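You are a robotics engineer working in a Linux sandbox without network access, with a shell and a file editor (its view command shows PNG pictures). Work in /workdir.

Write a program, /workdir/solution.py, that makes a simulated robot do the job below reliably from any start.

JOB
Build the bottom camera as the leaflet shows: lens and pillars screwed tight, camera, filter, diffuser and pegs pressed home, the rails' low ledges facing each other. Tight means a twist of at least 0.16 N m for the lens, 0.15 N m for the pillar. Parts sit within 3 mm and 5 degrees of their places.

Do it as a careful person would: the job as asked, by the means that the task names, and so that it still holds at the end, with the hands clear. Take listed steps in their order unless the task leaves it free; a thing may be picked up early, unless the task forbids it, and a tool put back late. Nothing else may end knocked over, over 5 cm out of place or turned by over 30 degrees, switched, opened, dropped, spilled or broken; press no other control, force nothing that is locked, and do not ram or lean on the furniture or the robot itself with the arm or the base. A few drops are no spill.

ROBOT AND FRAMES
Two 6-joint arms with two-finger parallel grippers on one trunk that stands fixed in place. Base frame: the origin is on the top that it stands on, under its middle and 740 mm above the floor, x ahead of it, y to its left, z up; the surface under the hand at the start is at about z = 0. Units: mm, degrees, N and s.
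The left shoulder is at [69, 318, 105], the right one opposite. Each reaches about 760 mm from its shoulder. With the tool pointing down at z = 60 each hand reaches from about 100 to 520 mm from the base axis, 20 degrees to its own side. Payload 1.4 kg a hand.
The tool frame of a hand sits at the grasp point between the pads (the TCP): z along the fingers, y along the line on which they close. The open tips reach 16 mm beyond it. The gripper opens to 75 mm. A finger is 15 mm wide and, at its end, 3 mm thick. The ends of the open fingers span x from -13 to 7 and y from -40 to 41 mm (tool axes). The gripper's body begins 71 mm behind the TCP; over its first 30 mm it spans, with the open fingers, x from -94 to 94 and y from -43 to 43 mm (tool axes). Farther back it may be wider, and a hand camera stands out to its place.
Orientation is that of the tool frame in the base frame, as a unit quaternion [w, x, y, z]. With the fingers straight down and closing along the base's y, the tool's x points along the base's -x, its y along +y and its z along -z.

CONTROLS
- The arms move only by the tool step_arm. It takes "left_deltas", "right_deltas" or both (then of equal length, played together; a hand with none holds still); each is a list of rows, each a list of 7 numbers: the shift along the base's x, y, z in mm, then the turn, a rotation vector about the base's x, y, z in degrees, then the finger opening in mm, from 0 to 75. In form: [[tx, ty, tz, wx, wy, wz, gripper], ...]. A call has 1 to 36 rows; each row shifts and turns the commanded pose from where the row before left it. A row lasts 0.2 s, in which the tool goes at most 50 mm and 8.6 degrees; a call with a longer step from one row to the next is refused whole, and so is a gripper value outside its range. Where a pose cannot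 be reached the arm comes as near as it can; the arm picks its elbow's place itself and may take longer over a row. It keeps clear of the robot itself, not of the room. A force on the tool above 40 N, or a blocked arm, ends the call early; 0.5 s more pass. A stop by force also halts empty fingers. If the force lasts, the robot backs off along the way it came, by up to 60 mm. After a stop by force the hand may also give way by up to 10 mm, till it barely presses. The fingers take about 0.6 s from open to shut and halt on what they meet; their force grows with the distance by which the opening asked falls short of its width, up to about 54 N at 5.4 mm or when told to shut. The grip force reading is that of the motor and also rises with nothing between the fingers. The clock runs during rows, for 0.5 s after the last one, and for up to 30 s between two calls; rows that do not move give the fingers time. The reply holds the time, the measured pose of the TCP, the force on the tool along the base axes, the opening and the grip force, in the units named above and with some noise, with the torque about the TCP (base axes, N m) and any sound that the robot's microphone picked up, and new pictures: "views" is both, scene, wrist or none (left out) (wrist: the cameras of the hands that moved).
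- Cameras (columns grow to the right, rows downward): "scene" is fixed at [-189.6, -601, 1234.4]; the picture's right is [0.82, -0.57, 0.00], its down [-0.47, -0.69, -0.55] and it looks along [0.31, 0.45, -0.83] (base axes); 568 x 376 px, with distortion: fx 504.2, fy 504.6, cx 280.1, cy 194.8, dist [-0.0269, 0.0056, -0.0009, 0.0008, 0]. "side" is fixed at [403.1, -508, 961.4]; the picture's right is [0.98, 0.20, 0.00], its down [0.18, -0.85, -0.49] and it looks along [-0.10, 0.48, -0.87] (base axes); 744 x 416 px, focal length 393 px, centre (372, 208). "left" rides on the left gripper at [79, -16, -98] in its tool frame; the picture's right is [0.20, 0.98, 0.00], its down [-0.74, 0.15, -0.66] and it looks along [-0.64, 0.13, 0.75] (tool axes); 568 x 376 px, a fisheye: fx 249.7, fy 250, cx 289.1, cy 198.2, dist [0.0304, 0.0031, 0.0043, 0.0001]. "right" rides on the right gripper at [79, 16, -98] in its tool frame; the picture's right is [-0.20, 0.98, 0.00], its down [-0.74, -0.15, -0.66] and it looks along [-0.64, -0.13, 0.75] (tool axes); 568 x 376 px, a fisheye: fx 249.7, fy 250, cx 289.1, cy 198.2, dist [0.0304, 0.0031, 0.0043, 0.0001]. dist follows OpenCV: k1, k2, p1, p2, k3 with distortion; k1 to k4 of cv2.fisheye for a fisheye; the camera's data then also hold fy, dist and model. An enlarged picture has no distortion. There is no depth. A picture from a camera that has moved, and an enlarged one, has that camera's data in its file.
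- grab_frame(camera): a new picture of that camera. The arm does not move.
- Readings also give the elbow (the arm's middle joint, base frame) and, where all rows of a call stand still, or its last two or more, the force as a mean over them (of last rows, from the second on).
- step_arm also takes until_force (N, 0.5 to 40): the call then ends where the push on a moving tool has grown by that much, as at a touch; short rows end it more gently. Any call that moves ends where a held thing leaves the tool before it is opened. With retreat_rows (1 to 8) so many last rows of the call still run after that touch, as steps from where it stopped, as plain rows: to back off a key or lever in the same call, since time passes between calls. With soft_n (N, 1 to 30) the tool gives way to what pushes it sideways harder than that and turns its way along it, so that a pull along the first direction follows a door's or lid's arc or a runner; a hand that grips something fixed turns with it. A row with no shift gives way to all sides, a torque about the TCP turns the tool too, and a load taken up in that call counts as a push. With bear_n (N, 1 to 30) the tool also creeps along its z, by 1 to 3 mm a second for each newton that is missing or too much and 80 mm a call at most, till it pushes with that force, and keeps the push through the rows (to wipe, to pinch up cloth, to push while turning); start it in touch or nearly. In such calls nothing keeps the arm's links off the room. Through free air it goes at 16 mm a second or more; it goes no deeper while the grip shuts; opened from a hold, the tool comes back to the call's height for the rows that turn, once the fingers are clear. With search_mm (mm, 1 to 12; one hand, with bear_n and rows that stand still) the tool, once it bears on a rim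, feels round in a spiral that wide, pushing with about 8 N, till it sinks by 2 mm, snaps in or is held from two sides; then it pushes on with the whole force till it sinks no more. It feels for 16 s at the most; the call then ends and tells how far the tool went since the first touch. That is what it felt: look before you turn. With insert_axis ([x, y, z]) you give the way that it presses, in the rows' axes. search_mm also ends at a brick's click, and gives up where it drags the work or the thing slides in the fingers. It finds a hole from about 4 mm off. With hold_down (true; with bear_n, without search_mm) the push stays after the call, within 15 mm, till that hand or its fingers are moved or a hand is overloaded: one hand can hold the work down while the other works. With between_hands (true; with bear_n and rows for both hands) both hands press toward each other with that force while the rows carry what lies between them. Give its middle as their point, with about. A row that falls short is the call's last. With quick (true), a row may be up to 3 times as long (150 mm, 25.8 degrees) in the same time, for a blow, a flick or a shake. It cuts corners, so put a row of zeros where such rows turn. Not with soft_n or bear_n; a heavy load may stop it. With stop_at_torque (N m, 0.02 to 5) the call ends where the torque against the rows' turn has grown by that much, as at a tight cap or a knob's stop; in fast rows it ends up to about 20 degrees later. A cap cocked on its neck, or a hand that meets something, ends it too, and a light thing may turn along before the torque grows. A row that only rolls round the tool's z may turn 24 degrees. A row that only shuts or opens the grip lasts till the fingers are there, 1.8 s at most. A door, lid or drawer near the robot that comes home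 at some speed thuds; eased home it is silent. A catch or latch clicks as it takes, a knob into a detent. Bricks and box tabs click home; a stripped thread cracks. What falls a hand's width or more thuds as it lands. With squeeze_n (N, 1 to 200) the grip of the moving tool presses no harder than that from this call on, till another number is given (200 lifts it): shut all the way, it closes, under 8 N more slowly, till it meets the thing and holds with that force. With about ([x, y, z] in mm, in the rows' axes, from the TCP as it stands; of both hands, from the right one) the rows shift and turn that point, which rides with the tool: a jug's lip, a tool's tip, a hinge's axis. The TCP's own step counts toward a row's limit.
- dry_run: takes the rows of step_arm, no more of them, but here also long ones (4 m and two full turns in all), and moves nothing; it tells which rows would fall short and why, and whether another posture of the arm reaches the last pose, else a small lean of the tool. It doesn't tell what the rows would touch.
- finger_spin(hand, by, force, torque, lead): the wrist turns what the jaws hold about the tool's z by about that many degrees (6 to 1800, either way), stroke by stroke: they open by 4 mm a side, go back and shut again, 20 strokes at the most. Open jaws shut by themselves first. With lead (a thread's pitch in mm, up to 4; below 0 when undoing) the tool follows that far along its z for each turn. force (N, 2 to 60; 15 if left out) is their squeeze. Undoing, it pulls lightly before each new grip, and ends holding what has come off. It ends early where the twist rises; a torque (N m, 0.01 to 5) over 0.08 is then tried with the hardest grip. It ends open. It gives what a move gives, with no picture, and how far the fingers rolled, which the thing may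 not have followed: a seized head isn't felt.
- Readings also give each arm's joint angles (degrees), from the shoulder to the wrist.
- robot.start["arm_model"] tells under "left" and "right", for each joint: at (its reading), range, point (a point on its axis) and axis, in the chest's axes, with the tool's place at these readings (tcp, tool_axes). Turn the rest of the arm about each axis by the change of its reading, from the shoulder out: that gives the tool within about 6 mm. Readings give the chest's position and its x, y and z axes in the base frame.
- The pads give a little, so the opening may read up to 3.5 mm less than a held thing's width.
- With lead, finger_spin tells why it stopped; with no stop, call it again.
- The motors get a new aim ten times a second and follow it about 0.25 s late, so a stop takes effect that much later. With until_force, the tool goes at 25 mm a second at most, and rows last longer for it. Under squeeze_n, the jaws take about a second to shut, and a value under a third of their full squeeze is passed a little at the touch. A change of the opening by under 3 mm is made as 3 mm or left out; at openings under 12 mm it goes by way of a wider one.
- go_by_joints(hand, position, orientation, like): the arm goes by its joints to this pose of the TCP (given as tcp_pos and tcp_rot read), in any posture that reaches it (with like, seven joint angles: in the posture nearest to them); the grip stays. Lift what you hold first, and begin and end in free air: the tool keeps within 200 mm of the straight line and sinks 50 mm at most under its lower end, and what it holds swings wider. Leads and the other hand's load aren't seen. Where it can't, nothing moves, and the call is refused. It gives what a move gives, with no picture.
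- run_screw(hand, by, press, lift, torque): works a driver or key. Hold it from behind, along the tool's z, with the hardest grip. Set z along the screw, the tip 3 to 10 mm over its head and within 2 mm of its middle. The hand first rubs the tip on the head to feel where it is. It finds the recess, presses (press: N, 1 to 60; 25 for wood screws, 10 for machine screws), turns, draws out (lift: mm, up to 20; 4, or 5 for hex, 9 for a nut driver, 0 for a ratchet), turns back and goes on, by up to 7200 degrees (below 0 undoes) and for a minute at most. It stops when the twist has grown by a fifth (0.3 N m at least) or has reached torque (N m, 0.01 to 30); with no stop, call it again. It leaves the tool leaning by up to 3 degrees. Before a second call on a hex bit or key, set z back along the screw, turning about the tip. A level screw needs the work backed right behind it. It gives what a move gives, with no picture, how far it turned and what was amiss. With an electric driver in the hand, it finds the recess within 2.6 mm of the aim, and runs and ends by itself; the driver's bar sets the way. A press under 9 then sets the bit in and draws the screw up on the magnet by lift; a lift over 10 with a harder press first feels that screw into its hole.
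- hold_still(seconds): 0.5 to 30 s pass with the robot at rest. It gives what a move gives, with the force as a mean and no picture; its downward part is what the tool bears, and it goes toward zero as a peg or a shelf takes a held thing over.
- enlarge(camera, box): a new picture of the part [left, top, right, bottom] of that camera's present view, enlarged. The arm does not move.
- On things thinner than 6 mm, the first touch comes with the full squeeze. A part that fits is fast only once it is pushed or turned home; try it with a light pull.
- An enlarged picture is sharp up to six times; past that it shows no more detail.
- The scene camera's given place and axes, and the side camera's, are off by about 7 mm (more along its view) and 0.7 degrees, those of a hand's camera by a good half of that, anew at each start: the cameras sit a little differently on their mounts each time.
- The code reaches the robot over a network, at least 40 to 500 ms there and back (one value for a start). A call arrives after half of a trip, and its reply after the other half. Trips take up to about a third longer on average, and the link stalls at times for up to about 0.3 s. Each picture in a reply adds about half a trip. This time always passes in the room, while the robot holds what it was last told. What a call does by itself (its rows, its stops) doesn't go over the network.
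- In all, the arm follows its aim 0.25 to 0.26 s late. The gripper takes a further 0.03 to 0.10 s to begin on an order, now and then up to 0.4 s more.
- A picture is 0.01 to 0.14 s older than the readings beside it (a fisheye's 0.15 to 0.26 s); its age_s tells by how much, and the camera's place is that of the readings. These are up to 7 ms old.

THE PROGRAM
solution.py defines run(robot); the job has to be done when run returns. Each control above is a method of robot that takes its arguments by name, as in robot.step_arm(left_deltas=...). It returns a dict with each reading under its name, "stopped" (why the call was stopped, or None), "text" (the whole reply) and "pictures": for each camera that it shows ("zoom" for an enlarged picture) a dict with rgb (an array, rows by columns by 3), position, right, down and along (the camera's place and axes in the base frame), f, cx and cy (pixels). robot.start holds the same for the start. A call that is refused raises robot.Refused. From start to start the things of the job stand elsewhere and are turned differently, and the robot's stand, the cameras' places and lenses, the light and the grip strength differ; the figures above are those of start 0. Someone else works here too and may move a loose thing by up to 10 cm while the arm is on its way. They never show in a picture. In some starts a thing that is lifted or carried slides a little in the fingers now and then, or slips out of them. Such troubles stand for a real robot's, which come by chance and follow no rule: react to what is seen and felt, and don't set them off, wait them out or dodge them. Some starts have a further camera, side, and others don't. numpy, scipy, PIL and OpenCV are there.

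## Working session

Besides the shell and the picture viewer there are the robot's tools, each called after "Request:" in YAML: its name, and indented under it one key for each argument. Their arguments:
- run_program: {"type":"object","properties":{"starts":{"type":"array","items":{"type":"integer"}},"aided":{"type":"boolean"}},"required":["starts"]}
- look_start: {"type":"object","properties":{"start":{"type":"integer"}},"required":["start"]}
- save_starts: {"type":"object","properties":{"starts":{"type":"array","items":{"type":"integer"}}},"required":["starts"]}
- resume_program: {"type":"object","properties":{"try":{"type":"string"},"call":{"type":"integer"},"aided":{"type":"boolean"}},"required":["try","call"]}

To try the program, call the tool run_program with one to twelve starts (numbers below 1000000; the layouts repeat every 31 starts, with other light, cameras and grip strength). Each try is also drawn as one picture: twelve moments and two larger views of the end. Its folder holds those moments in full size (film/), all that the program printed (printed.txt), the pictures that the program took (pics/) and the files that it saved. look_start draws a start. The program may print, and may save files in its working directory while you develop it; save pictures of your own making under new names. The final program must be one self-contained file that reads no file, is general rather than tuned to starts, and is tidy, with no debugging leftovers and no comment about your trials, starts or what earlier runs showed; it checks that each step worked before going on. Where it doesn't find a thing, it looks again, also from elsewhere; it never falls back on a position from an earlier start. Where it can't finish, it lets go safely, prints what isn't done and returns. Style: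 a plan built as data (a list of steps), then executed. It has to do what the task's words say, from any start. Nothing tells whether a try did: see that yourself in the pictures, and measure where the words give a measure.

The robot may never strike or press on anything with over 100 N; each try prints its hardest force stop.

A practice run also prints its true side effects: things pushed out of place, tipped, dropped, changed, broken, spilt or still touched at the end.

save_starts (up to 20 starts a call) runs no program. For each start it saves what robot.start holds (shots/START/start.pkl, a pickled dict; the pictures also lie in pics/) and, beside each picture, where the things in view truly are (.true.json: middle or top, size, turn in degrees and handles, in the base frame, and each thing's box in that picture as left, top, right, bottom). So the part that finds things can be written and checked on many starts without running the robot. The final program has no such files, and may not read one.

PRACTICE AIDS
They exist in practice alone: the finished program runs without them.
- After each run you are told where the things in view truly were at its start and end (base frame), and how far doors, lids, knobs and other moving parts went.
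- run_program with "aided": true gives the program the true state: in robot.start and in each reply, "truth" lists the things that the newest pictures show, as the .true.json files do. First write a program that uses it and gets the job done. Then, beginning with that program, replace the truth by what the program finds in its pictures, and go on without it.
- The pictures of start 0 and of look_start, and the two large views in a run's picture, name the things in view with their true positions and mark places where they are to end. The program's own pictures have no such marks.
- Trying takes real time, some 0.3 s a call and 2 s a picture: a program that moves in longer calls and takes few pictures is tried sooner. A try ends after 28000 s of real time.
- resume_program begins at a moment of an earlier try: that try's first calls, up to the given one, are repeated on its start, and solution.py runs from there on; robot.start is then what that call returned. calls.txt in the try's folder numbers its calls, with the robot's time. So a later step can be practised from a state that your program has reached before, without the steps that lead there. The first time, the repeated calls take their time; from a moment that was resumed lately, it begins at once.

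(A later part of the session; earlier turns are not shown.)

```bash
cd /workdir; cat dev/src/1_geo* dev/src/2_shape*
```

```text
"""Builds the bottom camera with two arms, guided by the cameras on their hands.

One Kalman filter holds the errors of both arms and the pose of every part; it is fed by fitting
the edges of part models to pictures. A planner picks hand, grasp and path, and sets a part down
on the way where it has to be turned or passed to the other hand. PLAN lists the steps.
Units are mm, degrees, N and s; poses are 4x4 matrices in the robot's base frame.
"""
import itertools
import re
from contextlib import contextmanager, suppress
from dataclasses import dataclass

import cv2
import numpy as np
from numpy.linalg import inv, norm
from scipy.spatial.transform import Rotation

EX, EY, EZ = np.eye(3)
CORNERS = [(1, 1), (1, -1), (-1, -1), (-1, 1)]
RANDOM = np.random.default_rng(0)


class Trouble(Exception):
    """An action did not have the effect that it should have had."""


# ---------------------------------------------------------------- rigid motions

def pose(shift=(0, 0, 0), turn=(0, 0, 0)):
    """Pose(s) from a shift and a rotation vector."""
    shift, turn = np.broadcast_arrays(np.asarray(shift, float), np.asarray(turn, float))
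    T = np.zeros(shift.shape[:-1] + (4, 4))
    R = Rotation.from_rotvec(turn.reshape(-1, 3).copy(), degrees=True).as_matrix()
    T[..., :3, :3], T[..., :3, 3], T[..., 3, 3] = R.reshape(shift.shape + (3,)), shift, 1
    return T


def turned(axis, angle):
    return pose(turn=np.multiply.outer(angle, axis))


def raised(T, height):
    return pose(np.multiply.outer(height, EZ)) @ T


def motion(d):
    return pose(d[..., :3], d[..., 3:])


def twist(T):
    """The inverse of motion()."""
    return np.r_[T[:3, 3], Rotation.from_matrix(T[:3, :3]).as_rotvec(degrees=True)]


def difference(A, B):
    """Shift and turn, in the outer axes, that lead from B to A."""
    return np.r_[A[:3, 3] - B[:3, 3], twist(A @ inv(B))[3:]]


def nudged(T, d):
    """The inverse of difference()."""
    return pose(T[:3, 3] + d[..., :3], d[..., 3:]) @ pose(-T[:3, 3]) @ T


def apply(T, points):
    if T.ndim == 2:
        return points @ T[:3, :3].T + T[:3, 3]
    return points @ T[:, :3, :3].transpose(0, 2, 1) + T[:, None, :3, 3]


def adjoint(T):
    """Maps a small motion of frame T to the same motion of the outer frame."""
    A = np.zeros((6, 6))
    A[:3, :3] = A[3:, 3:] = T[:3, :3]
    A[:3, 3:] = np.radians(np.cross(T[:3, 3], T[:3, :3].T).T)
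    return A


def from_axes(origin, *axes):
    T = pose(origin)
    T[:3, :3] = Rotation.from_matrix(np.transpose(axes)).as_matrix()
    return T


def lean(T):
    """Angle between a pose's z axis and the outer z axis."""
    return np.degrees(np.arccos(np.clip(T[..., 2, 2], -1, 1)))


def unit(v):
    return v / (norm(v, axis=-1, keepdims=True) + 1e-12)


# ---------------------------------------------------------------- shapes

class Shape:
    """Solids, for clearance and for what hides what, and edges, for fitting to pictures.

    An edge sample holds a point, its direction, the normals and widths of the two faces that
    meet there, its rounding, and whether it also shows when it is not part of the outline."""

    def __init__(self):
        self.solids, self.samples, self.cones = [], np.zeros((0, 16)), []

    def edge(self, points, along, a, b, rounding=0, widths=(99, 99), crease=True):
        columns = [np.broadcast_to(v, (len(points), len(np.atleast_2d(v)[0])))
                   for v in (points, along, a, b, (rounding, *widths, crease))]
        self.samples = np.vstack([self.samples, np.hstack(columns)])

    def line(self, start, end, a, b, spacing=5, **options):
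        span = np.subtract(end, start)
        count = int(np.clip(norm(span) / spacing, 3, 24))
        points = start + np.outer((np.arange(count) + 0.5) / count * 0.92 + 0.04, span)
        self.edge(points, unit(span), a, b, **options)

    def rim(self, centre, radius, a, b, rounding=0, **options):
        """A circular edge; the normals a and b are given as (outward, upward)."""
        count = int(np.clip(2 * radius, 12, 56))
        out = turned(EZ, (np.arange(count) + 0.5) * 360 / count)[:, :3, 0]
        a, b = out * a[0] + EZ * a[1], out * b[0] + EZ * b[1]
        points = centre + radius * out - rounding * (a + b)
        self.edge(points, np.cross(EZ, out), a, b, rounding, **options)

    def solid(self, low, high, is_round=False, bore=0):
        centre, half = np.add(high, low) / 2, np.subtract(high, low) / 2
        self.solids.append((centre, half, is_round, bore))
        return self

    def box(self, low, high, rounding=0, crease=True):
        self.solid(np.add(low, 0.3 * rounding), np.subtract(high, 0.3 * rounding))
        centre, half, axes = np.add(high, low) / 2, np.subtract(high, low) / 2, np.eye(3)
        for i, (a, b) in itertools.product(range(3), CORNERS):
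            j, k = (i + 1) % 3, (i + 2) % 3
            middle = centre + (a * axes[j] + b * axes[k]) * (half - rounding)
            reach = axes[i] * (half - rounding)
            self.line(middle - reach, middle + reach, a * axes[j], b * axes[k], rounding=rounding,
                      widths=(2 * half[k], 2 * half[j]), crease=crease)

    def cylinder(self, radius, z0, z1, at=(0, 0), top_radius=None, bore=0, ends=(-1, 1), **options):
        """A cylinder, cone or tube along z; ends tells which of its rims can be seen."""
        radii = {-1: radius, 1: top_radius or radius}
        rounding = options.get("rounding", 0)
        half = min(radii.values()) - 0.3 * rounding
        self.solid((*np.subtract(at, half), z0), (*np.add(at, half), z1 - 0.3 * rounding), True, bore)
        for end in ends:
            centre, widths = (*at, z1 if end > 0 else z0), (z1 - z0, radii[end] - bore)
            self.rim(centre, radii[end], (1, 0), (0, end), widths=widths, **options)
            if bore:
                self.rim(centre, bore, (-1, 0), (0, end), widths=widths)
        self.cones.append((at, radius, radii[1], z0 + rounding, z1 - rounding))

    def bounds(self):
        """Centre and radius of a ball that holds the shape."""
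        ends = np.array([c + s * half for c, half, _, _ in self.solids for s in (-1, 1)])
        return (ends.max(0) + ends.min(0)) / 2, norm(np.ptp(ends, axis=0)) / 2

    def corners(self):
        signs = np.array(list(itertools.product((-1, 1), repeat=3)))
        return np.vstack([centre + signs * half for centre, half, _, _ in self.solids])

    def edges(self, eye, focal):
        """Points and directions of the edges that show from eye."""
        points, along, a, b = (self.samples[:, i:i + 3] for i in (0, 3, 6, 9))
        rounding, width_a, width_b, crease = self.samples[:, 12:].T
        sight, distance = unit(eye - points), norm(eye - points, axis=1)
        face_a, face_b = (a * sight).sum(1), (b * sight).sum(1)
        outline = face_a * face_b < 0
        across = unit(np.cross(sight, along))
        across *= np.sign((across * (a + b)).sum(1))[:, None]
        points = points + rounding[:, None] * np.where(outline[:, None], across, unit(a + b))
        distinct = np.minimum(face_a * width_a, face_b * width_b) * focal / distance > 3
        shown = outline | (distinct & (crease > 0))
        points, along = [points[shown]], [along[shown]]
        for at, r0, r1, z0, z1 in self.cones:
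            offset, slope = eye[:2] - at, (r1 - r0) / (z1 - z0)
            cosine = (r0 + (eye[2] - z0) * slope) / norm(offset)
            count = int(np.clip((z1 - z0) / 2.5, 2, 24))
            rise = (z1 - z0) * ((np.arange(count) + 0.5) / count * 0.9 + 0.05)
            for side in (-1, 1) if abs(cosine) < 1 else ():
                angle = np.arctan2(offset[1], offset[0]) + side * np.arccos(cosine)
                out = np.array([np.cos(angle), np.sin(angle), 0])
                points.append((*at, z0) + r0 * out + np.outer(rise, EZ + slope * out))
                along.append(np.tile(EZ + slope * out, (count, 1)))
        points, along = np.vstack(points), np.vstack(along)
        shown = ~self.hides(eye, points)
        return points[shown], along[shown]

    def hides(self, eye, points, margin=-0.15):
        """Which points lie behind the shape, grown by margin, as seen from eye."""
        rays = points - eye + 1e-9
        hidden = np.zeros(len(points), bool)
        for centre, half, is_round, bore in self.solids:
            start = eye - centre
            low, high = (-half - margin - start) / rays, (half + margin - start) / rays
            enter = np.minimum(low, high).max(1).clip(0)
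            leave = np.maximum(low, high).min(1).clip(None, 1)
            if is_round:
                square = (rays[:, :2] ** 2).sum(1)
                nearest = -rays[:, :2] @ start[:2] / square
                miss = start[:2] @ start[:2] / square - nearest ** 2
                outer, inner = (np.sqrt((r * r / square - miss).clip(0))
                                for r in (half[0] + margin, max(bore - margin, 0)))
                enter, leave = np.maximum(enter, nearest - outer), np.minimum(leave, nearest + outer)
                leave[(enter > nearest - inner) & (leave < nearest + inner)] = -1
            hidden |= enter < leave
        return hidden

    def centroid(self):
        return np.average([solid[0] for solid in self.solids], 0, [solid[1].prod() for solid in self.solids])

    def scatter(self):
        """Random points within the shape."""
        points = []
        for centre, half, is_round, bore in self.solids:
            inner = RANDOM.uniform(-1, 1, (int(half.prod() / 8) + 1, 3)) * np.maximum(half - 1.5, 0.1)
            radius = norm(inner[:, :2], axis=1)
            points.append(centre + (inner[(radius < half[0] - 1.5) & (radius > bore)] if is_round else inner))
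        return RANDOM.permutation(np.vstack(points))[:1000]

    def balls(self):
        """Rows of centre and radius that roughly fill the shape."""
        rows = []
        for centre, half, is_round, _ in self.solids:
            radius = min(half.min(), 13)
            steps = [np.linspace(radius - h, h - radius, int((h - radius) / 6 + 1.9)) for h in half]
            grid = np.array(list(itertools.product(*steps)))
            if is_round:
                grid = grid[norm(grid[:, :2], axis=1) <= half[0] - radius + 3]
            rows.append(np.c_[centre + grid, np.full(len(grid), radius)])
        return np.vstack(rows)


class Fingers(Shape):
    """The gripper at one opening, in the tool frame."""

    # A finger's cross-sections: z, least x, greatest x, thickness.
    SECTIONS = np.array([(-71, -92, 14, 25), (-54, -88, 11, 25), (-40, -55, 10, 18),
                         (-15, -29, 8, 8), (0, -18, 7, 5), (14, -5, 7, 3)], float)
    OUTER = np.array([(6.24, 3.0, 13.3), (6.41, 7.56, -13.13), (6.51, 23.65, -51.94)])
    INNER = np.array([(6.8, -0.08, 13.95), (-4.61, -0.04, 14.29), (-17.49, 0, 0.35)])
    # Balls round the gripper's body and the wrist.
    BODY = np.array([(x, y, -84, 17) for x in (-80, -54, -28, -2) for y in (-30, 0, 30)]
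                    + [(-44, 0, z, 38) for z in (-115, -140, -166)] + [(25, 0, -125, 15)], float)

    def __init__(self, opening):
        super().__init__()
        self.opening = opening
        self.solid((-20, -opening / 2 - 20, -50), (10, opening / 2 + 20, 14))

    def edges(self, eye, focal):
        points, along = [], []
        for side in (-1, 1):
            inner_shows = side * eye[1] < self.opening / 2 - 3
            for corners in (self.OUTER, self.INNER)[:1 + inner_shows]:
                corners = (corners + EY * self.opening / 2) * (1, side, 1)
                for start, end in zip(corners, corners[1:]):
                    points.append(start + np.outer(np.linspace(0.08, 0.85, 14), end - start))
                    along.append(np.tile(unit(end - start), (14, 1)))
        return np.vstack(points), np.vstack(along)

    def hides(self, eye, points, margin=0.7):
        z = np.arange(-70, 14.1, 3)
        least, greatest, thickness = (np.interp(z, *self.SECTIONS[:, [0, i]].T) for i in (1, 2, 3))
        rays = points - eye
        share = (z - eye[2]) / np.maximum(rays[:, 2:], 1e-3)
        x, y = eye[0] + share * rays[:, :1], eye[1] + share * rays[:, 1:2]
        depth = np.abs(y) - self.opening / 2
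        finger = (x > least - margin) & (x < greatest + margin) \
            & (depth > -margin) & (depth < thickness + margin)
        body = (z < -58) & (x < 10) & (np.abs(y) < 75)
        return ((finger | body) & (share < 1)).any(1)

    def balls(self):
        rows = []
        for z in (14, 7, 0, -8, -17, -28, -40, -54, -68):
            least, greatest, thickness = (np.interp(z, *self.SECTIONS[:, [0, i]].T) for i in (1, 2, 3))
            radius = thickness / 2
            for x in np.linspace(least + radius, greatest - radius, 3 if z > -10 else 4):
                rows.append((x, radius, z, radius))
        rows = np.array(rows + [(x, y, -56, 4) for x in (-93, 11) for y in (4, 26)]) + (0, self.opening / 2, 0, 0)
        return np.vstack([rows, rows * (1, -1, 1, 1)])


def base_shape():
    shape = Shape()
    shape.box((-88, -70, 0), (88, 70, 14), rounding=1.4, crease=False)
    for a, b in CORNERS:
        shape.cylinder(4, 14, 25.7, (72.2 * a, 54.2 * b), ends=(1,))
    inner, outer, top = 22.65, 28.25, 23.2
    for side in turned(EZ, [0, 90, 180, 270]):
        out, across = side[:3, 0], side[:3, 1]
        ends = apply(side, np.array([(inner, -outer, 14), (outer, outer, top)]))
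        shape.solid(ends.min(0), ends.max(0))
        for reach, normal in ((outer, out), (inner, -out)):
            for z, widths in ((14, (99, 99)), (top, (9, 5.6))):
                middle = out * reach + z * EZ
                shape.line(middle - across * reach, middle + across * reach, normal, EZ, widths=widths)
    return shape


def camera_shape():
    shape = Shape()
    shape.box((-22, -22, 0), (22, 22, 40), rounding=2, crease=False)
    shape.cylinder(17, 40, 45, bore=12.9, ends=(1,))
    shape.rim((0, 0, 40), 17, (1, 0), (0, 1))
    return shape


def lens_shape():
    shape = Shape()
    shape.cylinder(12, 0, 4, ends=(-1,))
    shape.cylinder(17, 4, 40)
    shape.cylinder(14.8, 40, 48, ends=(1,))
    for z in (20.8, 22.1):
        shape.rim((0, 0, z), 17, (1, 0), (1, 0))
    shape.rim((0, 0, 48), 12, (0, 1), (0, 1))
    return shape


def filter_shape():
    shape = Shape()
    shape.cylinder(19, 0, 12, rounding=1, crease=False)
    shape.rim((0, 0, 12), 15, (0, 1), (0, 1))
    return shape


def pillar_shape():
    shape = Shape()
    shape.cylinder(13, 0, 80, rounding=0.7)
    shape.cylinder(3.6, 80, 90, ends=())
    shape.cylinder(3.6, 90, 93, top_radius=2.2, ends=(1,))
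    return shape


def plate_shape():
    shape = Shape()
    shape.box((-84, -66, 0), (84, 66, 6))
    shape.cylinder(25, 6, 16, bore=21.3, ends=(1,))
    shape.rim((0, 0, 6), 25, (1, 0), (0, 1))
    for a, b in CORNERS:
        shape.rim((72 * a, 54 * b, 6), 4.6, (-1, 0), (0, 1))
        shape.rim((64 * a, 28 * b, 6), 4.4, (-1, 0), (0, 1))
    return shape


def light_shape():
    shape = Shape()
    shape.cylinder(46, 0, 28, bore=26.2)
    return shape


def diffuser_shape():
    shape = Shape()
    shape.cylinder(25.5, 0, 6, bore=21.5, ends=(-1,))
    shape.cylinder(46, 6, 14.5, bore=21.5, ends=(-1,))
    shape.cylinder(46, 14.5, 16, top_radius=44.5, bore=21.5, ends=(1,), crease=False)
    shape.rim((0, 0, 14.5), 46, (1, 0), (0.7, 0.7))
    return shape


def peg_shape(shape=None, place=(0, 0, 0)):
    shape, at, z = shape or Shape(), place[:2], place[2]
    shape.cylinder(3.6, z, z + 8, at, ends=(-1,))
    shape.cylinder(7, z + 8, z + 58, at, rounding=0.6, crease=False)
    shape.cylinder(3, z + 58, z + 63.6, at, ends=())
    shape.cylinder(3, z + 63.6, z + 67, at, top_radius=1.6, ends=(1,), crease=False)
    return shape


def rail_shape():
    shape = Shape()
    shape.box((-78, -7, 0), (78, 7, 10))
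    shape.box((-56, -2.5, 10), (56, 7, 16))
    for x in (-64, 64):
        shape.rim((x, 0, 10), 3.4, (-1, 0), (0, 1))
    return shape


def holder_shape(pegs=()):
    shape = Shape()
    shape.box((-101, -22.3, 0), (101, 22.3, 13.5), crease=False)
    for place in pegs:
        peg_shape(shape, place)
    return shape


class Obstacles:
    """The table and a set of posed shapes, asked for their distance from balls."""

    FAR = 30.0

    def __init__(self, posed_shapes, bench):
        self.solids, self.bench, boxes = [], bench, []
        for T, shape in posed_shapes:
            for centre, half, is_round, bore in shape.solids:
                frame = T @ pose(centre)
                self.solids.append((inv(frame).astype(np.float32), half, is_round, bore))
                boxes.append(frame[:3, 3] + np.outer((-1, 1), np.abs(frame[:3, :3]) @ half))
        self.low, self.high = np.array(boxes).transpose(1, 0, 2)

    def gaps(self, points, radii, floor=0):
        """For each row of balls, the least gap between them and anything."""
        gaps = np.minimum(self.FAR, (points[..., 2] - radii - floor).min(1))
        points, reach = points.astype(np.float32), radii.max() + self.FAR
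        low, high = points.min(1)[:, None] - reach, points.max(1)[:, None] + reach
        near = ((self.low < high) & (self.high > low)).all(2)
        for i in np.flatnonzero(near.any(0)):
            to_local, half, is_round, bore = self.solids[i]
            x, y, z = np.abs(apply(to_local, points[near[:, i]])).transpose(2, 0, 1)
            if is_round:
                radius = np.hypot(x, y)
                side = np.maximum(radius - half[0], bore - radius)
            else:
                side = np.maximum(x - half[0], y - half[1])
            gap = (np.maximum(side, z - half[2]) - radii).min(1)
            gaps[near[:, i]] = np.minimum(gaps[near[:, i]], gap)
        return gaps
```

```bash
cd /workdir; cat dev/src/4_arm*
```

```text
# ---------------------------------------------------------------- arms

class Linkage:
    """Closed-form kinematics of one arm as its motors read it.

    Its six angles are: heading, upper arm's elevation, elbow, wrist pitch, wrist side tilt, roll."""

    # Points of the hand, in the tool frame, that the robot keeps off the arm's own foot and upper link.
    HAND = np.array([(x, side * y, z) for side in (-1, 1) for x, y, z in (
        (-85, 48, -59), (-44, 48, -59), (-4, 48, -59), (-5, 36, 10), (-40, 30, -35), (81, 19, -119), (67, 19, -144))])

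    def __init__(self, model, chest):
        joints = [i for i, axis in enumerate(model["axis"]) if any(axis)]
        points = np.array(model["point"])[joints] + chest
        axes = unit(np.array(model["axis"])[joints])
        tool = from_axes(np.add(model["tcp"], chest), *model["tool_axes"])
        reach = np.linalg.lstsq(np.c_[axes[4], -axes[5]], points[5] - points[4], rcond=None)[0][0]
        wrist = points[4] + reach * axes[4]
        self.foot, self.wrist = points[0] * (1, 1, 0), apply(inv(tool), wrist)
        self.shoulder = np.array([norm((points[1] - points[0])[:2]), points[1, 2]])
        self.lengths = norm(np.diff([*points[1:4], wrist], axis=0), axis=1)
        jogged = pose(points) @ pose(turn=axes) @ pose(-points) @ tool
        signs = np.sign(np.diag(self.angles(jogged) - self.angles(tool)))
        travel = np.array(model["range"])[joints].T - np.array(model["at"])[joints]
        self.low, self.high = np.sort(self.angles(tool) + signs * travel, axis=0)

    def angles(self, T):
        """Inverse kinematics; NaN beyond the arm's length."""
        upper, fore, last = self.lengths
        R = T[..., :3, :3]
        x, y, z = np.moveaxis(T[..., :3, 3] + R @ self.wrist - self.foot, -1, 0)
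        heading = np.arctan2(y, x)
        cos, sin = np.cos(heading)[..., None], np.sin(heading)[..., None]
        out, across = cos * R[..., 0, :] + sin * R[..., 1, :], cos * R[..., 1, :] - sin * R[..., 0, :]
        pitch = np.arctan2(out[..., 2], -R[..., 2, 2])
        ahead = np.hypot(x, y) - last * np.sin(pitch) - self.shoulder[0]
        above = z + last * np.cos(pitch) - self.shoulder[1]
        span, slope = np.hypot(ahead, above), np.arctan2(above, ahead)
        with np.errstate(invalid="ignore"):
            a = slope + np.arccos((upper ** 2 + span ** 2 - fore ** 2) / (2 * upper * span))
            b = slope - np.arccos((fore ** 2 + span ** 2 - upper ** 2) / (2 * fore * span))
        side, roll = np.arcsin(across[..., 2].clip(-1, 1)), np.arctan2(across[..., 0], across[..., 1])
        return np.degrees(np.stack([heading, a, b - a, pitch - b, side, roll], -1))

    def joints(self, angles):
        """Places of shoulder, elbow, wrist pitch joint and wrist."""
        heading = np.radians(angles[..., :1])
        slopes = np.radians(np.cumsum(angles[..., 1:4], -1) - (0, 0, 90))
        ahead, above = (start + np.cumsum(np.insert(self.lengths * f(slopes), 0, 0, -1), -1)
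                        for start, f in zip(self.shoulder, (np.cos, np.sin)))
        return self.foot + np.stack([ahead * np.cos(heading), ahead * np.sin(heading), above], -1)

    def tool(self, angles):
        """Forward kinematics."""
        T = turned(EZ, angles[..., 0]) @ turned(EY, -angles[..., 1:4].sum(-1)) \
            @ turned(EX, angles[..., 4]) @ turned(EY, 180) @ turned(EZ, angles[..., 5])
        T[..., :3, 3] = self.joints(angles)[..., 3, :] - T[..., :3, :3] @ self.wrist
        return T

    def within(self, angles):
        return angles.clip(self.low + 1.5, self.high - 1.5)

    def own_gap(self, angles):
        """How far the hand stays from the arm itself, and the wrist from over the foot."""
        hand, joints = apply(self.tool(angles), self.HAND), self.joints(angles)
        from_shoulder, upper = hand - joints[:, :1], unit(joints[:, 1:2] - joints[:, :1])
        along = (from_shoulder * upper).sum(-1, keepdims=True).clip(0, self.lengths[0])
        to_upper = norm(from_shoulder - along * upper, axis=-1) - 68
        to_foot = norm((np.abs(hand - self.foot) - (31, 100, 51)).clip(0), axis=-1) - 23
        ahead = ((joints[:, 3] - self.foot) * turned(EZ, angles[:, 0])[:, :3, 0]).sum(1)
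        return np.minimum(np.minimum(to_upper, to_foot).min(1), (ahead - 80) / 3)

    def slack(self, angles):
        """Degrees left to the nearest joint limit or a stretched elbow, or the own gap if that is less."""
        room = np.minimum(np.minimum(angles - self.low, self.high - angles).min(-1), -angles[..., 2] - 20)
        room = np.array(np.nan_to_num(room, nan=-99))
        possible = room > -10
        if possible.any():
            room[possible] = np.minimum(room[possible], self.own_gap(angles[possible]))
        return room


class Arm:
    """One arm with its hand and camera. Poses are true ones; angles are those of the motors."""

    DEAD_BAND = np.array([0.4, 0.8, 0.8, 0.7, 0.6, 0.6])     # what friction holds a joint back by
    STIFFNESS = np.array([80, 80, 80, 10, 10, 10])           # N m a radian
    LOCAL_ERROR = np.array([0.8, 0.8, 0.8, 0.25, 0.25, 0.25])
    FULL_SQUEEZE = 200

    def __init__(self, robot, side, state):
        self.robot, self.side, self.state = robot, side, state
        self.linkage = Linkage(robot.start["arm_model"][side], robot.start["chest position"])
        self.reply, self.held, self.grasp, self.grip, self.heard = robot.start, None, None, 75.0, []
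        self.aim = self.read_pose()
        self.angles = self.linkage.angles(self.aim)
        self.lead, self.sag = np.zeros((2, 6))
        self.lens = View(robot.start["pictures"][side])
        self.read_camera = inv(self.aim) @ self.lens.read_pose
        self.mount = Unknown(state, pose(self.linkage.foot), (12, 9, 6, 1, 1, 1.5))
        self.offsets = Unknown(state, np.zeros(6), (0.1, 1.5, 1.5, 4, 3, 3))
        self.local = Unknown(state, np.eye(4), self.LOCAL_ERROR)
        self.camera_place = Unknown(state, self.read_camera, (8, 5, 8, 0.5, 0.5, 0.5), self)

    # The model

    def reading(self, name):
        return np.array(self.reply[f"{self.side}_{name}"])

    def read_pose(self):
        w, x, y, z = self.reading("tcp_rot")
        return pose(self.reading("tcp_pos"), Rotation.from_quat([x, y, z, w]).as_rotvec(degrees=True))

    def placing(self):
        return self.mount.value @ pose(-self.linkage.foot)

    def tool(self, angles):
        return self.placing() @ self.linkage.tool(angles + self.offsets.value) @ self.local.value

    def solve(self, T):
        return self.linkage.angles(inv(self.placing()) @ T @ inv(self.local.value)) - self.offsets.value

    @property
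    def pose(self):
        return self.tool(self.angles)

    def jacobian(self):
        J, T = self.mount.jacobian(), self.pose
        jogs = inv(T) @ self.tool(self.angles + 0.01 * np.eye(6))
        J[:, self.offsets.index] = adjoint(T) @ np.array([twist(jog) for jog in jogs]).T / 0.01
        J[:, self.local.index] = adjoint(T)
        return J

    def moved_to(self, read_pose):
        """Takes a new reading; what the model misses locally fades with the way gone."""
        angles = self.linkage.angles(read_pose)
        way = norm(angles - self.angles)
        keep = np.exp(-way / 40 - 0.06 * min(way, 1))
        self.local.value = motion(keep * twist(self.local.value))
        self.local.loosen(self.LOCAL_ERROR * np.sqrt(1 - keep ** 2), keep)
        self.angles = angles

    def limbs(self, angles):
        """Centres and radii of balls along the links."""
        joints = self.linkage.joints(angles + self.offsets.value)
        blend = np.array([np.interp(np.r_[0.6:2:0.2, 2, 2.5], range(4), row) for row in np.eye(4)]).T
        return apply(self.placing(), blend @ joints), np.full(len(blend), 42.0)

    def gaps(self, angles, obstacles, opening, load=None):
        """Least gaps of the fingers (with the balls of a load), and of the rest of the arm."""
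        T, fingers = self.tool(angles), Fingers(opening).balls()
        camera = apply(self.camera_place.value, np.array([(-8, 0, -11), (8, 0, -11)]))
        body = np.vstack([Fingers.BODY, np.c_[camera, (18, 18)]])
        near = obstacles.gaps(apply(T, fingers[:, :3]), fingers[:, 3], floor=-1)
        if load is not None:
            near = np.minimum(near, obstacles.gaps(apply(T, load[:, :3]), load[:, 3]))
        places = apply(T, body[:, :3])
        far = obstacles.gaps(places, body[:, 3], floor=np.where(obstacles.bench.is_bare(places), 0, 14))
        return near, np.minimum(far, obstacles.gaps(*self.limbs(angles)))

    # Motion

    def call(self, control, **arguments):
        self.reply = getattr(self.robot, control)(**arguments)
        for line in self.reply["text"].splitlines():
            self.heard += re.findall(r"snap|pop|crack|thud", line) if line.startswith("heard") else []
        self.moved_to(self.read_pose())
        return self.reply

    def send(self, aims, **options):
        """Plays one row for each aim; if the call is cut short, tells why."""
        for first in range(0, len(aims), 36):
            rows = []
            for aim in aims[first:first + 36]:
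                rows.append([*map(float, difference(aim, self.aim)), float(self.grip)])
                self.aim = aim
            reply = self.call("step_arm", **{f"{self.side}_deltas": rows}, **options)
            if reply["stopped"] or "out of reach" in reply["text"]:
                self.aim = self.read_pose()
                return reply["stopped"] or "out of reach"
        return None

    def give(self, angles, force):
        """How far the joints give under a downward force on what the hand holds."""
        point = apply(self.held.value, self.held.shape.bounds()[0]) if self.held else 14 * EZ
        heights = apply(self.tool(angles + 0.01 * np.eye(7, 6)), point[None])[:, 0, 2]
        return -force * (heights[:6] - heights[6]) / 0.01 * np.degrees(1) ** 2 / 1000 / self.STIFFNESS

    def follow(self, way, speed=30, rest=2, push=0, gently=False):
        """Takes the joints through postures, by at most speed mm a row, pushing down with a force.

        The aim leads each joint by what friction, the load and the push take of it; gently, the
        lead of a joint that turns round changes by and by."""
        aims, start = [], self.linkage.angles(self.aim)
        push -= self.held.kind.weight if self.held else 0
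        for before, posture in zip([self.angles, *way], way):
            step = posture - before
            self.lead = np.where(np.abs(step) > 0.12, np.sign(step) * self.DEAD_BAND, self.lead)
            if gently:
                self.lead = np.clip(step / 0.25, -1, 1) * self.DEAD_BAND
            end = self.linkage.within(posture + self.lead + self.sag + self.give(posture, push))
            fine = self.linkage.tool(np.linspace(start, end, 9))
            steps = np.array([difference(b, a) for a, b in zip(fine, fine[1:])])
            rows = 8 * max(norm(steps[:, :3], axis=1).max() / speed, norm(steps[:, 3:], axis=1).max() / 8)
            rows = int(max(rows, np.abs(end - start).max() / 10)) + 1
            aims += list(self.linkage.tool(np.linspace(start, end, rows + 1)[1:]))
            start = end
        if reason := self.send(aims + aims[-1:] * rest):
            raise Trouble("the arm was stopped: " + reason)

    def glide(self, T, speed=12, **options):
        """Moves the tool along a straight line."""
        d = difference(T, self.pose)
        count = int(max(norm(d[:3]) / 12, norm(d[3:]) / 6)) + 1
        way = self.solve(nudged(self.pose, np.outer(np.arange(1, count + 1) / count, d)))
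        if self.linkage.slack(way).min() < -2:
            raise Trouble("a straight move is out of reach")
        self.follow(way, speed, **options)

    def come_down(self, target, point, rise):
        """Comes down on a pose, and learns by how much the joints miss it.

        Friction makes small moves jump, so all joints first back off, rocking round a point."""
        goal, pivot = self.solve(target), pose(point)
        rocks = np.c_[np.tile(rise * EZ, (8, 1)), list(itertools.product((-3, 3), repeat=3))]
        backs = self.solve(nudged(target @ pivot, rocks) @ inv(pivot))
        rising = np.nan_to_num(self.solve(raised(target, rise)) - goal)
        play = np.nan_to_num(np.abs(backs - goal) / self.DEAD_BAND).min(1)
        against = ((backs - goal) * rising * (np.abs(rising) > 0.1) < 0).sum(1)
        out = backs[np.argmax(play - against + self.linkage.slack(backs).clip(None, 2))]
        if min(self.linkage.slack(goal), self.linkage.slack(out)) < -1:
            raise Trouble("the place is out of reach")
        self.follow([out, out, (out + goal) / 2, goal], 6)
        self.sag += (goal - self.angles) * (0.5 if self.sag.any() else 0.8)
        if np.abs(self.sag).max() > 2:
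            self.renew_aim()

    def renew_aim(self):
        """Sets the robot's aim to where the hand is; for free air, when the aim is in doubt."""
        self.aim = self.linkage.tool(self.linkage.within(self.angles))
        self.lead, self.sag = np.zeros((2, 6))
        x, y, z, w = map(float, Rotation.from_matrix(self.aim[:3, :3]).as_quat())
        self.call("go_by_joints", hand=self.side, position=self.aim[:3, 3].tolist(), orientation=[w, x, y, z])

    def set_grip(self, opening, squeeze=FULL_SQUEEZE):
        self.grip = min(opening, 75)
        self.send([self.aim] * 3, squeeze_n=squeeze)
        return float(self.reading("grip_width"))

    def picture(self, points=None):
        """The camera's whole view, or an enlarged part of it round the given points."""
        if points is None:
            view = View(self.robot.grab_frame(camera=self.side)["pictures"][self.side])
        else:
            uv = self.lens.pixels(apply(inv(self.camera_place.pose), points))
            half = np.clip(np.ptp(uv, axis=0).max() / 2 + 12, 60, 180)
            middle = np.clip((uv.min(0) + uv.max(0)) / 2, half, self.lens.size - half)
            box = [*map(float, middle - half), *map(float, middle + half)]
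            view = View(self.robot.enlarge(camera=self.side, box=box)["pictures"]["zoom"])
        self.moved_to(view.read_pose @ inv(self.read_camera))
        return view
```

```bash
cd /workdir; cat dev/src/5_parts* dev/src/6_world*
```

```text
# ---------------------------------------------------------------- parts

@dataclass(eq=False)
class Grasp:
    tool: np.ndarray    # the tool's pose in the part's frame
    width: float
    cost: float
    mounts: bool        # whether the part can be mounted while held so


def grasps(centre, width, tilts, depth=6, yaws=(0,), mount_tilt=30, cost=0):
    """Grasps that close on centre, depth beyond the TCP, leaning about the closing line."""
    return [Grasp(pose(centre) @ turned(EZ, yaw) @ turned(EY, 180 - tilt) @ pose((0, 0, -depth)),
                  width, cost + min(abs(tilt), abs(abs(tilt) - 90)) / 30, abs(tilt) <= mount_tilt)
            for yaw in yaws for tilt in tilts]


def skews(height, *angles):
    """Poses that lean both ways about a part's x axis, which is across the closing line."""
    return tuple(pose(height * EZ) @ turned(EX, angle) @ pose(-height * EZ)
                 for angle in (0, *angles, *np.negative(angles)))


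def lying(radius):
    return pose((0, 0, radius), (0, 90, 0))


@dataclass(eq=False)
class Kind:
    name: str
    shape: Shape
    colour: tuple = ()  # least and greatest tints, see Scan
    symmetry: int = 2   # how many turns about z leave it the same; ROUND for any
    weight: float = 0
    grasps: list = ()
    rests: list = (pose(),)     # how it can lie on the table; the first is how it is laid out
    top: tuple = ()     # height of the face that the fingertips press on, and their opening
    skews: tuple = skews(0)     # how far off it may lie for the closing fingers to put it straight
    marks: object = None        # points that show its colour, if not all of it does
    knurl: tuple = ()           # radius and heights of a knurled stretch that tells its ends apart
    detail: float = 3.3         # by how much, at the least, edges differ that tell its ends apart

    @property
    def turns(self):
        return turned(EZ, np.arange(self.symmetry) * 360 / self.symmetry)

    def resembles(self, other):
        lows, highs = zip(self.colour, other.colour)
        return (np.max(lows, 0) < np.min(highs, 0)).all()

    def probes(self, rest):
        """The middle of a thing at rest, and from there points that show its colour and points round it."""
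        middle = apply(rest, self.shape.centroid())
        body = apply(rest, self.shape.scatter()) - middle
        around = body * (1 + (32, 32, 0) / np.ptp(body, axis=0))
        beside = ~self.shape.hides(apply(inv(rest), 1e5 * EZ), apply(inv(rest), around + middle), 3)
        return middle, body[:64] if self.marks is None else self.marks - middle, around[beside][:64]

    def either_way(self, T):
        """A pose and, where that is easily taken for it, the same turned end for end or crosswise."""
        middle = pose(apply(T, self.shape.centroid()))
        other = middle @ turned(EZ, 90 if self.symmetry == 2 else 180) @ inv(middle) @ T
        return [T, other] if self.symmetry <= 2 or 45 < lean(T) < 135 else [T]


BARE = (-0.6, -0.035, -0.035), (0.3, 0.03, 0.03)
GREY = (-0.45, 0.03, 0.01), (1, 0.15, 0.15)
WHITE = (0.25, 0.03, -0.04), (1, 0.2, 0.15)
BLACK = (-3, -0.05, -0.05), (-0.65, 0.15, 0.15)
BLUE = (-3, -1, 0.22), (1, 0, 1.5)
RED = (-2, 0.3, -0.2), (1, 2, 0.15)
ORANGE = (-2, 0.25, -1.5), (1, 0.8, -0.08)
YELLOW = (-0.7, 0.12, -2), (1, 0.38, -0.5)
BRASS = (-2, 0.08, -0.9), (1, 0.34, -0.17)

ROUND = 24
UPRIGHT_TILTS = (0, 10, -10, 20, -20, 30, -30)
ANY_TILTS = UPRIGHT_TILTS + tuple(s * t for t in (40, 48, 55, 62, 75, 90, 105, 120) for s in (1, -1))
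PEG_PLACES = [(x, 0, 6) for x in (-75, -25, 25, 75)]

BASE = Kind("base", base_shape(), GREY)
HOLDER = Kind("peg holder", holder_shape(), BLACK)
FULL_HOLDER = Kind("peg holder", holder_shape(PEG_PLACES), BRASS,
                   marks=np.vstack(apply(pose(PEG_PLACES), peg_shape().scatter()[:12])))
CAMERA = Kind("camera", camera_shape(), BLUE, 4, 1.5, grasps((0, 0, 24), 44, ANY_TILTS),
              [pose(), lying(22)], top=(45, 27))
LENS = Kind("lens", lens_shape(), BLACK, ROUND, 1, grasps((0, 0, 29), 34, ANY_TILTS, 7)
            + grasps((0, 0, 33), 34, (-44, -48), 9), [lying(17), pose()], top=(48, 23), skews=skews(29, 15, 30))
FILTER = Kind("filter", filter_shape(), ORANGE, ROUND, 0.2, grasps((0, 0, 7), 38, UPRIGHT_TILTS, 11), top=(12, 30))
PILLAR = Kind("pillar", pillar_shape(), GREY, ROUND, 1,
              grasps((0, 0, 66), 26, UPRIGHT_TILTS, 4) + grasps((0, 0, 54), 26, ANY_TILTS[7:], 9, mount_tilt=0),
              [lying(13), pose()], skews=skews(54, 15, 30), knurl=(13, 59, 75))
PLATE = Kind("plate", plate_shape(), BLACK, 2, 2, grasps((0, 0, 12), 50, UPRIGHT_TILTS + (38,), 11, range(0, 180, 15)),
             [pose(12 * EZ), pose()])
LIGHT = Kind("ring light", light_shape(), RED, ROUND, 1.5, grasps((0, 36, 21), 20, UPRIGHT_TILTS, 8, (0, 180))
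             + grasps((0, 35, 24), 22, (38, 44, 50), 11, (0, 180)))
DIFFUSER = Kind("diffuser", diffuser_shape(), WHITE, ROUND, 0.5,
                grasps((0, 33.7, 13), 25, UPRIGHT_TILTS + (38, 43, 47), 12, (0, 180)), top=(16, 60))
PEG = Kind("peg", peg_shape(), BRASS, ROUND, 0.6, grasps((0, 0, 42), 14, UPRIGHT_TILTS + (40, -40), 6, mount_tilt=40)
           + grasps((0, 0, 42), 14, ANY_TILTS[9:], 12, mount_tilt=75, cost=1),
           [lying(7), pose()], top=(58, 8), skews=skews(42, 15, 30), detail=0.5)
RAIL = Kind("rail", rail_shape(), YELLOW, 1, 0.5,
            [grasp for x in (0, -42, 42) for z, tilts in ((7, UPRIGHT_TILTS), (10.5, (38,)))
             for grasp in grasps((x, 0, z), 14, tilts, 11, (0, 180), mount_tilt=40, cost=abs(x) / 25)],
            skews=skews(3, 5, 10))


def resting(shift, turn):
    """Standard deviations for a thing that lies flat."""
    return shift, shift, 0.15, 0.15, 0.15, turn


def loosely(kind):
    """Standard deviations for a thing that has only been seen as a patch of colour."""
    return (5, 5, 4, 3, 3, 5) if kind is PLATE else resting(10 if kind is FULL_HOLDER else 5, 7)


class Part(Unknown):
    """A thing whose pose is tracked: on the table, in a hand, or on the base."""

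    def __init__(self, state, kind, T, sigma, parent=None):
        self.kind = kind
        super().__init__(state, T, sigma, parent)

    @property
    def shape(self):
        return self.kind.shape

    def spread(self, sigma):
        """In a hand the part turns about the pads, elsewhere about its middle."""
        pivot = 8 * EZ if isinstance(self.parent, Arm) else apply(self.value, self.shape.bounds()[0])
        root = adjoint(pose(pivot - self.value[:3, 3])) * sigma
        return root @ root.T

    def play(self):
        """By how much the part may move unseen, in steps: in a hand, on the assembly, or on the table."""
        if isinstance(self.parent, Arm):
            return [(4, 0.4, 4, 1.5, 9, 4), (7, 2, 7, 12, 20, 12)]
        return [(1.5, 1.5, 3, 2.5, 2.5, 3) if self.parent else resting(7, 9)]

    @property
    def middle(self):
        return apply(self.pose, self.shape.bounds()[0])

    def outline(self):
        return apply(self.pose, self.shape.corners())


# ---------------------------------------------------------------- the cell

MIRROR = {"left": np.ones(6), "right": np.array([-1, 1, 1, 1, -1, -1])}


class Bench:
    """The table, with a map of where its bare top has been seen, and the leaflet on it.

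    Its frame lies at the middle of the back edge, with x pointing into the wall behind it."""

    HALF = np.array([405, 650])
    GRID = np.moveaxis(np.mgrid[-600:1100:5, -1100:1100:5, 0:1], 0, -1)[:, :, 0].astype(float)

    def __init__(self):
        self.pose, self.bare = pose(750 * EX), np.zeros(self.GRID.shape[:2], bool)
        self.leaflet = None

    def is_on(self, points, T=None):
        return (np.abs(apply(inv(self.pose if T is None else T), points)[..., :2] + self.HALF * (1, 0))
                < self.HALF + 25).all(-1)

    def is_bare(self, points):
        cells = np.round((np.nan_to_num(points[..., :2]) - self.GRID[0, 0, :2]) / 5).astype(int)
        return self.bare[tuple(np.moveaxis(cells.clip(0, np.subtract(self.bare.shape, 1)), -1, 0))]

    def note(self, scan):
        near = norm(self.GRID - scan.camera[:3, 3], axis=-1) < 750
        self.bare |= (scan.sample(scan.mask(BARE), self.GRID) > 0.7) & near & self.is_on(self.GRID)

    def best_pose(self, low, high, score):
        """The flat pose with the highest score, from ranges of x, y and turn in the bench's frame."""
        tried = RANDOM.uniform(low, high, (10000, 3))
        for width in (20, 8, 3, 0):
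            poses = self.pose @ pose(tried * (1, 1, 0), tried * EZ)
            best = np.argsort(-score(poses))[:10]
            tried = (tried[best] + width * RANDOM.normal(size=(100, 1, 3)) * (1, 1, 0.15)).reshape(-1, 3)
        return poses[best[0]]

    def find_top(self, scan):
        """Places the table round all that a picture of the whole scene shows of its colour."""
        top = 2 * scan.mask(BARE) - scan.open
        seen = RANDOM.choice(self.GRID[scan.sample(top, self.GRID) > 0.5], 100)
        corners = np.array(CORNERS + CORNERS[:1]) * self.HALF
        rim = np.vstack([np.linspace(a, b, 20)[1:-1] for a, b in zip(corners, corners[1:])])
        inside, outside = (np.c_[rim * (1 + step / self.HALF) - self.HALF * (1, 0), 0 * rim[:, 0]] for step in (-20, 20))
        self.pose = self.best_pose((-550, -700, -70), (150, 700, 70), lambda poses: 3 * self.is_on(seen, poses).mean(1)
                                   + (scan.sample(top, apply(poses, inside)).clip(0)
                                      * scan.sample(-top, apply(poses, outside)).clip(0)).mean(1))

    def find_leaflet(self):
        """Places the leaflet's lower edge by the gap that it leaves in the map."""
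        front = [(0, y, 0) for y in range(-200, 201, 16)]
        rim = np.array(front + [(x, y, 0) for x in range(8, 100, 10) for y in (-211, 211)])
        outward = np.array([-EX] * len(front) + [-EY, EY] * 10)
        self.leaflet = self.best_pose((-290, -400, -20), (-110, 400, 20), lambda poses: sum(
            np.sign(step) * self.is_bare(apply(poses, rim + step * outward)).sum(1) for step in (-15, -5, 5, 15)))

    def things(self):
        """The wall and the leaflet; until that is seen, every place where it may stand."""
        foot, half = (self.pose @ pose(-250 * EX), 400) if self.leaflet is None else (self.leaflet, 216)
        return [(self.pose, Shape().solid((0, -2000, -2000), (2000, 2000, 2000))),
                (foot @ turned(EY, 28.5), Shape().solid((-8, -half, -80), (150, half, 315)))]


class Cell:
    """What is known of the arms and of the things round them, and how it is kept up to date."""

    def __init__(self, robot):
        self.robot, self.state, self.bench = robot, State(), Bench()
        self.arms = [Arm(robot, side, self.state) for side in ("left", "right")]
        self.parts = []
        self.wary = True        # whether things may lie about that are not known

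    def add(self, kind, T, sigma, parent=None):
        self.parts.append(Part(self.state, kind, T, sigma, parent))
        return self.parts[-1]

    def things(self, without=()):
        """Poses and shapes of what stands on the bench, but for the parts named."""
        column = Shape().solid((-60, -60, 0), (60, 60, 150), True).solid((-40, -100, 0), (40, 100, 20))
        mast = Shape().solid((-55, -55, 0), (55, 55, 130), True).solid((-200, -40, 130), (35, 40, 900))
        return self.bench.things() + [(pose(), mast)] + [(arm.mount.value, column) for arm in self.arms] + [
            (part.pose, part.shape) for part in self.parts
            if part not in without and not isinstance(part.parent, Arm)]

    def obstacles(self, arm, without=(), alone=False):
        """Everything that an arm must keep clear of; alone, as if the other arm made room."""
        posed = self.things(without)
        if self.wary:
            posed.append((pose(), Shape().solid((-2000, -2000, -2000), (2000, 2000, 80))))
        for other in self.arms:
            if other is not arm and not alone:
                hand = apply(other.pose, np.array([(0, 0, -20), (-44, 0, -75), (65, 0, -105), (-44, 0, -150)]))
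                for centre in np.vstack([other.limbs(other.angles)[0], hand]):
                    posed.append((pose(centre), Shape().solid((-55,) * 3, (55,) * 3, True)))
        return Obstacles(posed, self.bench)

    def hidden(self, arm, points, without=(), margin=-0.3):
        """Which points, in the camera's frame, the fingers or the known parts hide, but for those named."""
        camera, eye = arm.camera_place.pose, arm.camera_place.value
        hidden = Fingers(float(arm.reading("grip_width"))).hides(eye[:3, 3], apply(eye, points), margin + 1)
        rays = unit(points)
        for part in self.parts:
            T, (middle, size) = inv(part.pose) @ camera, part.shape.bounds()
            behind = ~hidden & (norm(np.cross(rays, apply(inv(T), middle)), axis=1) < size + margin)
            if part not in without and behind.any():
                hidden[behind] = part.shape.hides(T[:3, 3], apply(T, points[behind]), margin)
        return hidden

    def try_out(self, arm, view, kind, T, sigma, without=()):
        """Fits a thing that may lie at about T, learning nothing; gives quality, pose and fit."""
        with self.state.undone():
            part = Part(self.state, kind, T, sigma)
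            fit = self.observe(arm, view, part, lambda points: self.hidden(arm, points, without), 0)
            return fit.quality * min(1, fit.share + 0.4) if fit else 0, part.pose, fit

    def observe(self, arm, view, part, hidden=None, least_quality=0.38, play=()):
        """Fits a part in a picture and, if that is convincing, learns from it.

        Where the fit is doubtful, it tries whether the part has moved by about play."""
        expected, J, covariance = self.state.relative(arm.camera_place, part)
        centre = part.shape.bounds()[0]
        ray = inv(expected)[:3, 3] - centre
        noise = np.diag([0.12, 0.12, 0.12, 0.3, 0.3, 0.3]) ** 2
        noise[:3, :3] += np.outer(ray, ray) * 0.003 ** 2
        noise = adjoint(pose(centre)) @ noise @ adjoint(pose(centre)).T
        hidden = hidden or (lambda points: self.hidden(arm, points, [part]))
        fit = view.fit(part.shape, expected, covariance + noise, hidden)
        for sigma in play:
            if fit and (fit.quality < 0.55 or fit.surprise > 15):
                moved = J[:, part.index] @ part.spread(sigma) @ J[:, part.index].T
                other = view.fit(part.shape, expected, covariance + noise + moved, hidden)
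                if other and other.quality > max(0.45, fit.quality + 0.1 - 0.005 * fit.surprise):
                    part.loosen(sigma)
                    fit = other
        if fit is None or fit.quality < least_quality or fit.surprise > 40:
            return None
        self.state.update(J, fit.information, fit.pull, noise)
        return fit

    def observe_rest(self, arm, view, without):
        """Fits the few parts that show largest in a picture."""
        to_camera = inv(arm.camera_place.pose)
        rest = [part for part in self.parts
                if part not in (arm.held, *without) and view.shows(apply(to_camera, part.middle))]
        rest.sort(key=lambda part: norm(apply(to_camera, part.middle)) / part.shape.bounds()[1])
        for part in rest[:4]:
            self.observe(arm, view, part, least_quality=0.6)

    def look(self, arm, part, support=None):
        """Takes a close picture of a part, and of its seat on a support; tells how well the part fits."""
        outline = part.outline()
        view = arm.picture(np.vstack([outline, outline - 20 * EZ]) if support else outline)
        fit = self.observe(arm, view, part, play=part.play())
        if support:
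            self.observe(arm, view, support, least_quality=0.45)
        self.observe_rest(arm, view, (part, support))
        return fit.quality if fit else 0

    def calibrate_hand(self, arm):
        """Finds how the camera sits on the hand from the outline of its fingers."""
        for opening in (75, 40):
            shape = Fingers(arm.set_grip(opening))
            fingers = Part(self.state, Kind("fingers", shape), np.eye(4), np.zeros(6), arm)
            view = arm.picture(apply(arm.pose, np.array([(0, -55, -10), (0, 55, -10)])))
            self.observe(arm, view, fingers, lambda points: np.zeros(len(points), bool))

    # Paths

    def load(self, arm):
        """Balls, in the tool frame, that fill what the hand holds."""
        if arm.held:
            balls = arm.held.shape.balls()
            return np.c_[apply(arm.held.value, balls[:, :3]), balls[:, 3]]

    def vantage(self, arm, target, distance, anew=False):
        """A posture from which the arm's camera sees a point well; anew, from another side."""
        count = 1500
        camera = turned(EZ, RANDOM.uniform(-180, 180, count)) @ turned(EX, RANDOM.uniform(125, 180, count)) \
            @ turned(EZ, RANDOM.uniform(-180, 180, count))
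        camera = pose(target) @ camera @ pose(np.outer(RANDOM.uniform(0.85, 1.3, count), -distance * EZ)) \
            @ turned(EX, -20)
        postures = arm.solve(camera @ inv(arm.camera_place.value))
        good = (arm.linkage.slack(postures) > 5) & (np.abs(postures[:, 4]) < 60)
        postures, sights = postures[good], unit(camera[good, :3, 3] - target)
        if not len(postures):
            return None
        gaps = np.minimum(*arm.gaps(postures, self.obstacles(arm), 75, self.load(arm)))
        cost = norm(postures - arm.angles, axis=1) + 1e6 * (gaps < 25)
        if anew:
            cost += 600 * (sights @ unit(arm.camera_place.pose[:3, 3] - target) - 0.7).clip(0)
        return postures[cost.argmin()] if cost.min() < 1e6 else None

    def path(self, arm, goal):
        """Joint postures that lead an arm to a goal and keep clear of everything."""
        obstacles, start = self.obstacles(arm), arm.angles.copy()
        opening, load = float(arm.reading("grip_width")), self.load(arm)
        ends = np.array([start, goal])
        end_gaps = np.minimum(*arm.gaps(ends, obstacles, opening, load))
        end_places, slack = arm.tool(ends)[:, :3, 3], min(0, arm.linkage.slack(ends).min() - 1)

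        def free(a, b):
            way = np.linspace(a, b, int(np.abs(b - a) @ (1, 1, 0.8, 0.6, 0.6, 0.3) / 2.5) + 2)
            places = arm.tool(way)[:, :3, 3]
            from_ends = norm(places[:, None] - end_places, axis=2)
            needed = np.minimum(25, (end_gaps - 2 + 0.2 * from_ends).min(1))
            return arm.linkage.slack(way).min() > slack and (np.min(arm.gaps(way, obstacles, opening, load), 0) > needed).all()

        return connect(start, goal, free, arm.linkage)[1:]

    def travel(self, arm, goal):
        """Takes an arm to a joint posture."""
        if arm.linkage.slack(goal[None])[0] < -2:
            raise Trouble("a place is out of reach")
        for tolerance in (2, 3, 5):
            arm.sag[:] = 0
            arm.follow(np.repeat(self.path(arm, goal), 2, axis=0), 35, rest=1)
            if np.abs(arm.angles - goal).max() < tolerance:
                return
            self.robot.p('RENEW', arm.angles - goal)
            arm.renew_aim()
        raise Trouble("the arm doesn't get to where it is sent")

    def is_free(self, arm, posture):
        return np.min(arm.gaps(posture[None], self.obstacles(arm, alone=True), 75)) > 25

    def park(self, arm):
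        postures = [MIRROR[arm.side] * (heading, 110, -100, 30, 0, 0) for heading in range(60, 141, 20)]
        posture = next((each for each in postures if self.is_free(arm, each)), postures[-1])
        if np.abs(arm.angles - posture).max() > 5:
            self.travel(arm, posture)
        arm.grasp = arm.held and arm.grasp

    def make_room(self, arm):
        self.park(self.arms[1 - self.arms.index(arm)])

    def visit(self, point, anew=False, distance=230):
        """Takes the nearer arm that can to a good view of a point, and returns it."""
        for arm in sorted(self.arms, key=lambda arm: norm(arm.linkage.foot - point)):
            self.make_room(arm)
            for farther in (1, 1.3, 1.6):
                posture = self.vantage(arm, point, farther * distance, anew)
                if posture is not None:
                    self.travel(arm, posture)
                    return arm
        raise Trouble("a place is out of sight")


def connect(start, goal, free, linkage):
    """A short chain of postures from start to goal with free links; grows a tree from each end."""
    if free(start, goal):
        return [start, goal]
    trees = [[[start]], [[goal]]]
    for attempt in range(1500):
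        grown, other = trees[attempt % 2], trees[1 - attempt % 2]
        root = grown[RANDOM.integers(len(grown))]
        if attempt % 3:
            posture = root[-1] + RANDOM.uniform(0.3, 2) * RANDOM.normal((0, 8, 3, 0, 0, 0), (8, 8, 10, 14, 10, 14))
        else:
            posture = start + RANDOM.random(6) * (goal - start)
            posture[1:4] = RANDOM.normal(*(((100, -100, 45), 20), ((130, -85, 15), 7))[attempt // 6 % 2])
            root = min(grown, key=lambda chain: norm(chain[-1] - posture))
        if linkage.slack(posture) < 3 or abs(posture[4]) > 70 or not free(root[-1], posture):
            continue
        grown.append(root + [posture])
        for chain in sorted(other, key=lambda chain: norm(chain[-1] - posture))[:2]:
            if free(posture, chain[-1]):
                way = (grown[-1] + chain[::-1])[::-1 if attempt % 2 else 1]
                short = [way[0]]
                while len(way) > 1:
                    way = way[next(i for i in range(len(way) - 1, 0, -1) if i == 1 or free(way[0], way[i])):]
                    short.append(way[0])
                return short
    raise Trouble("no free path")
```

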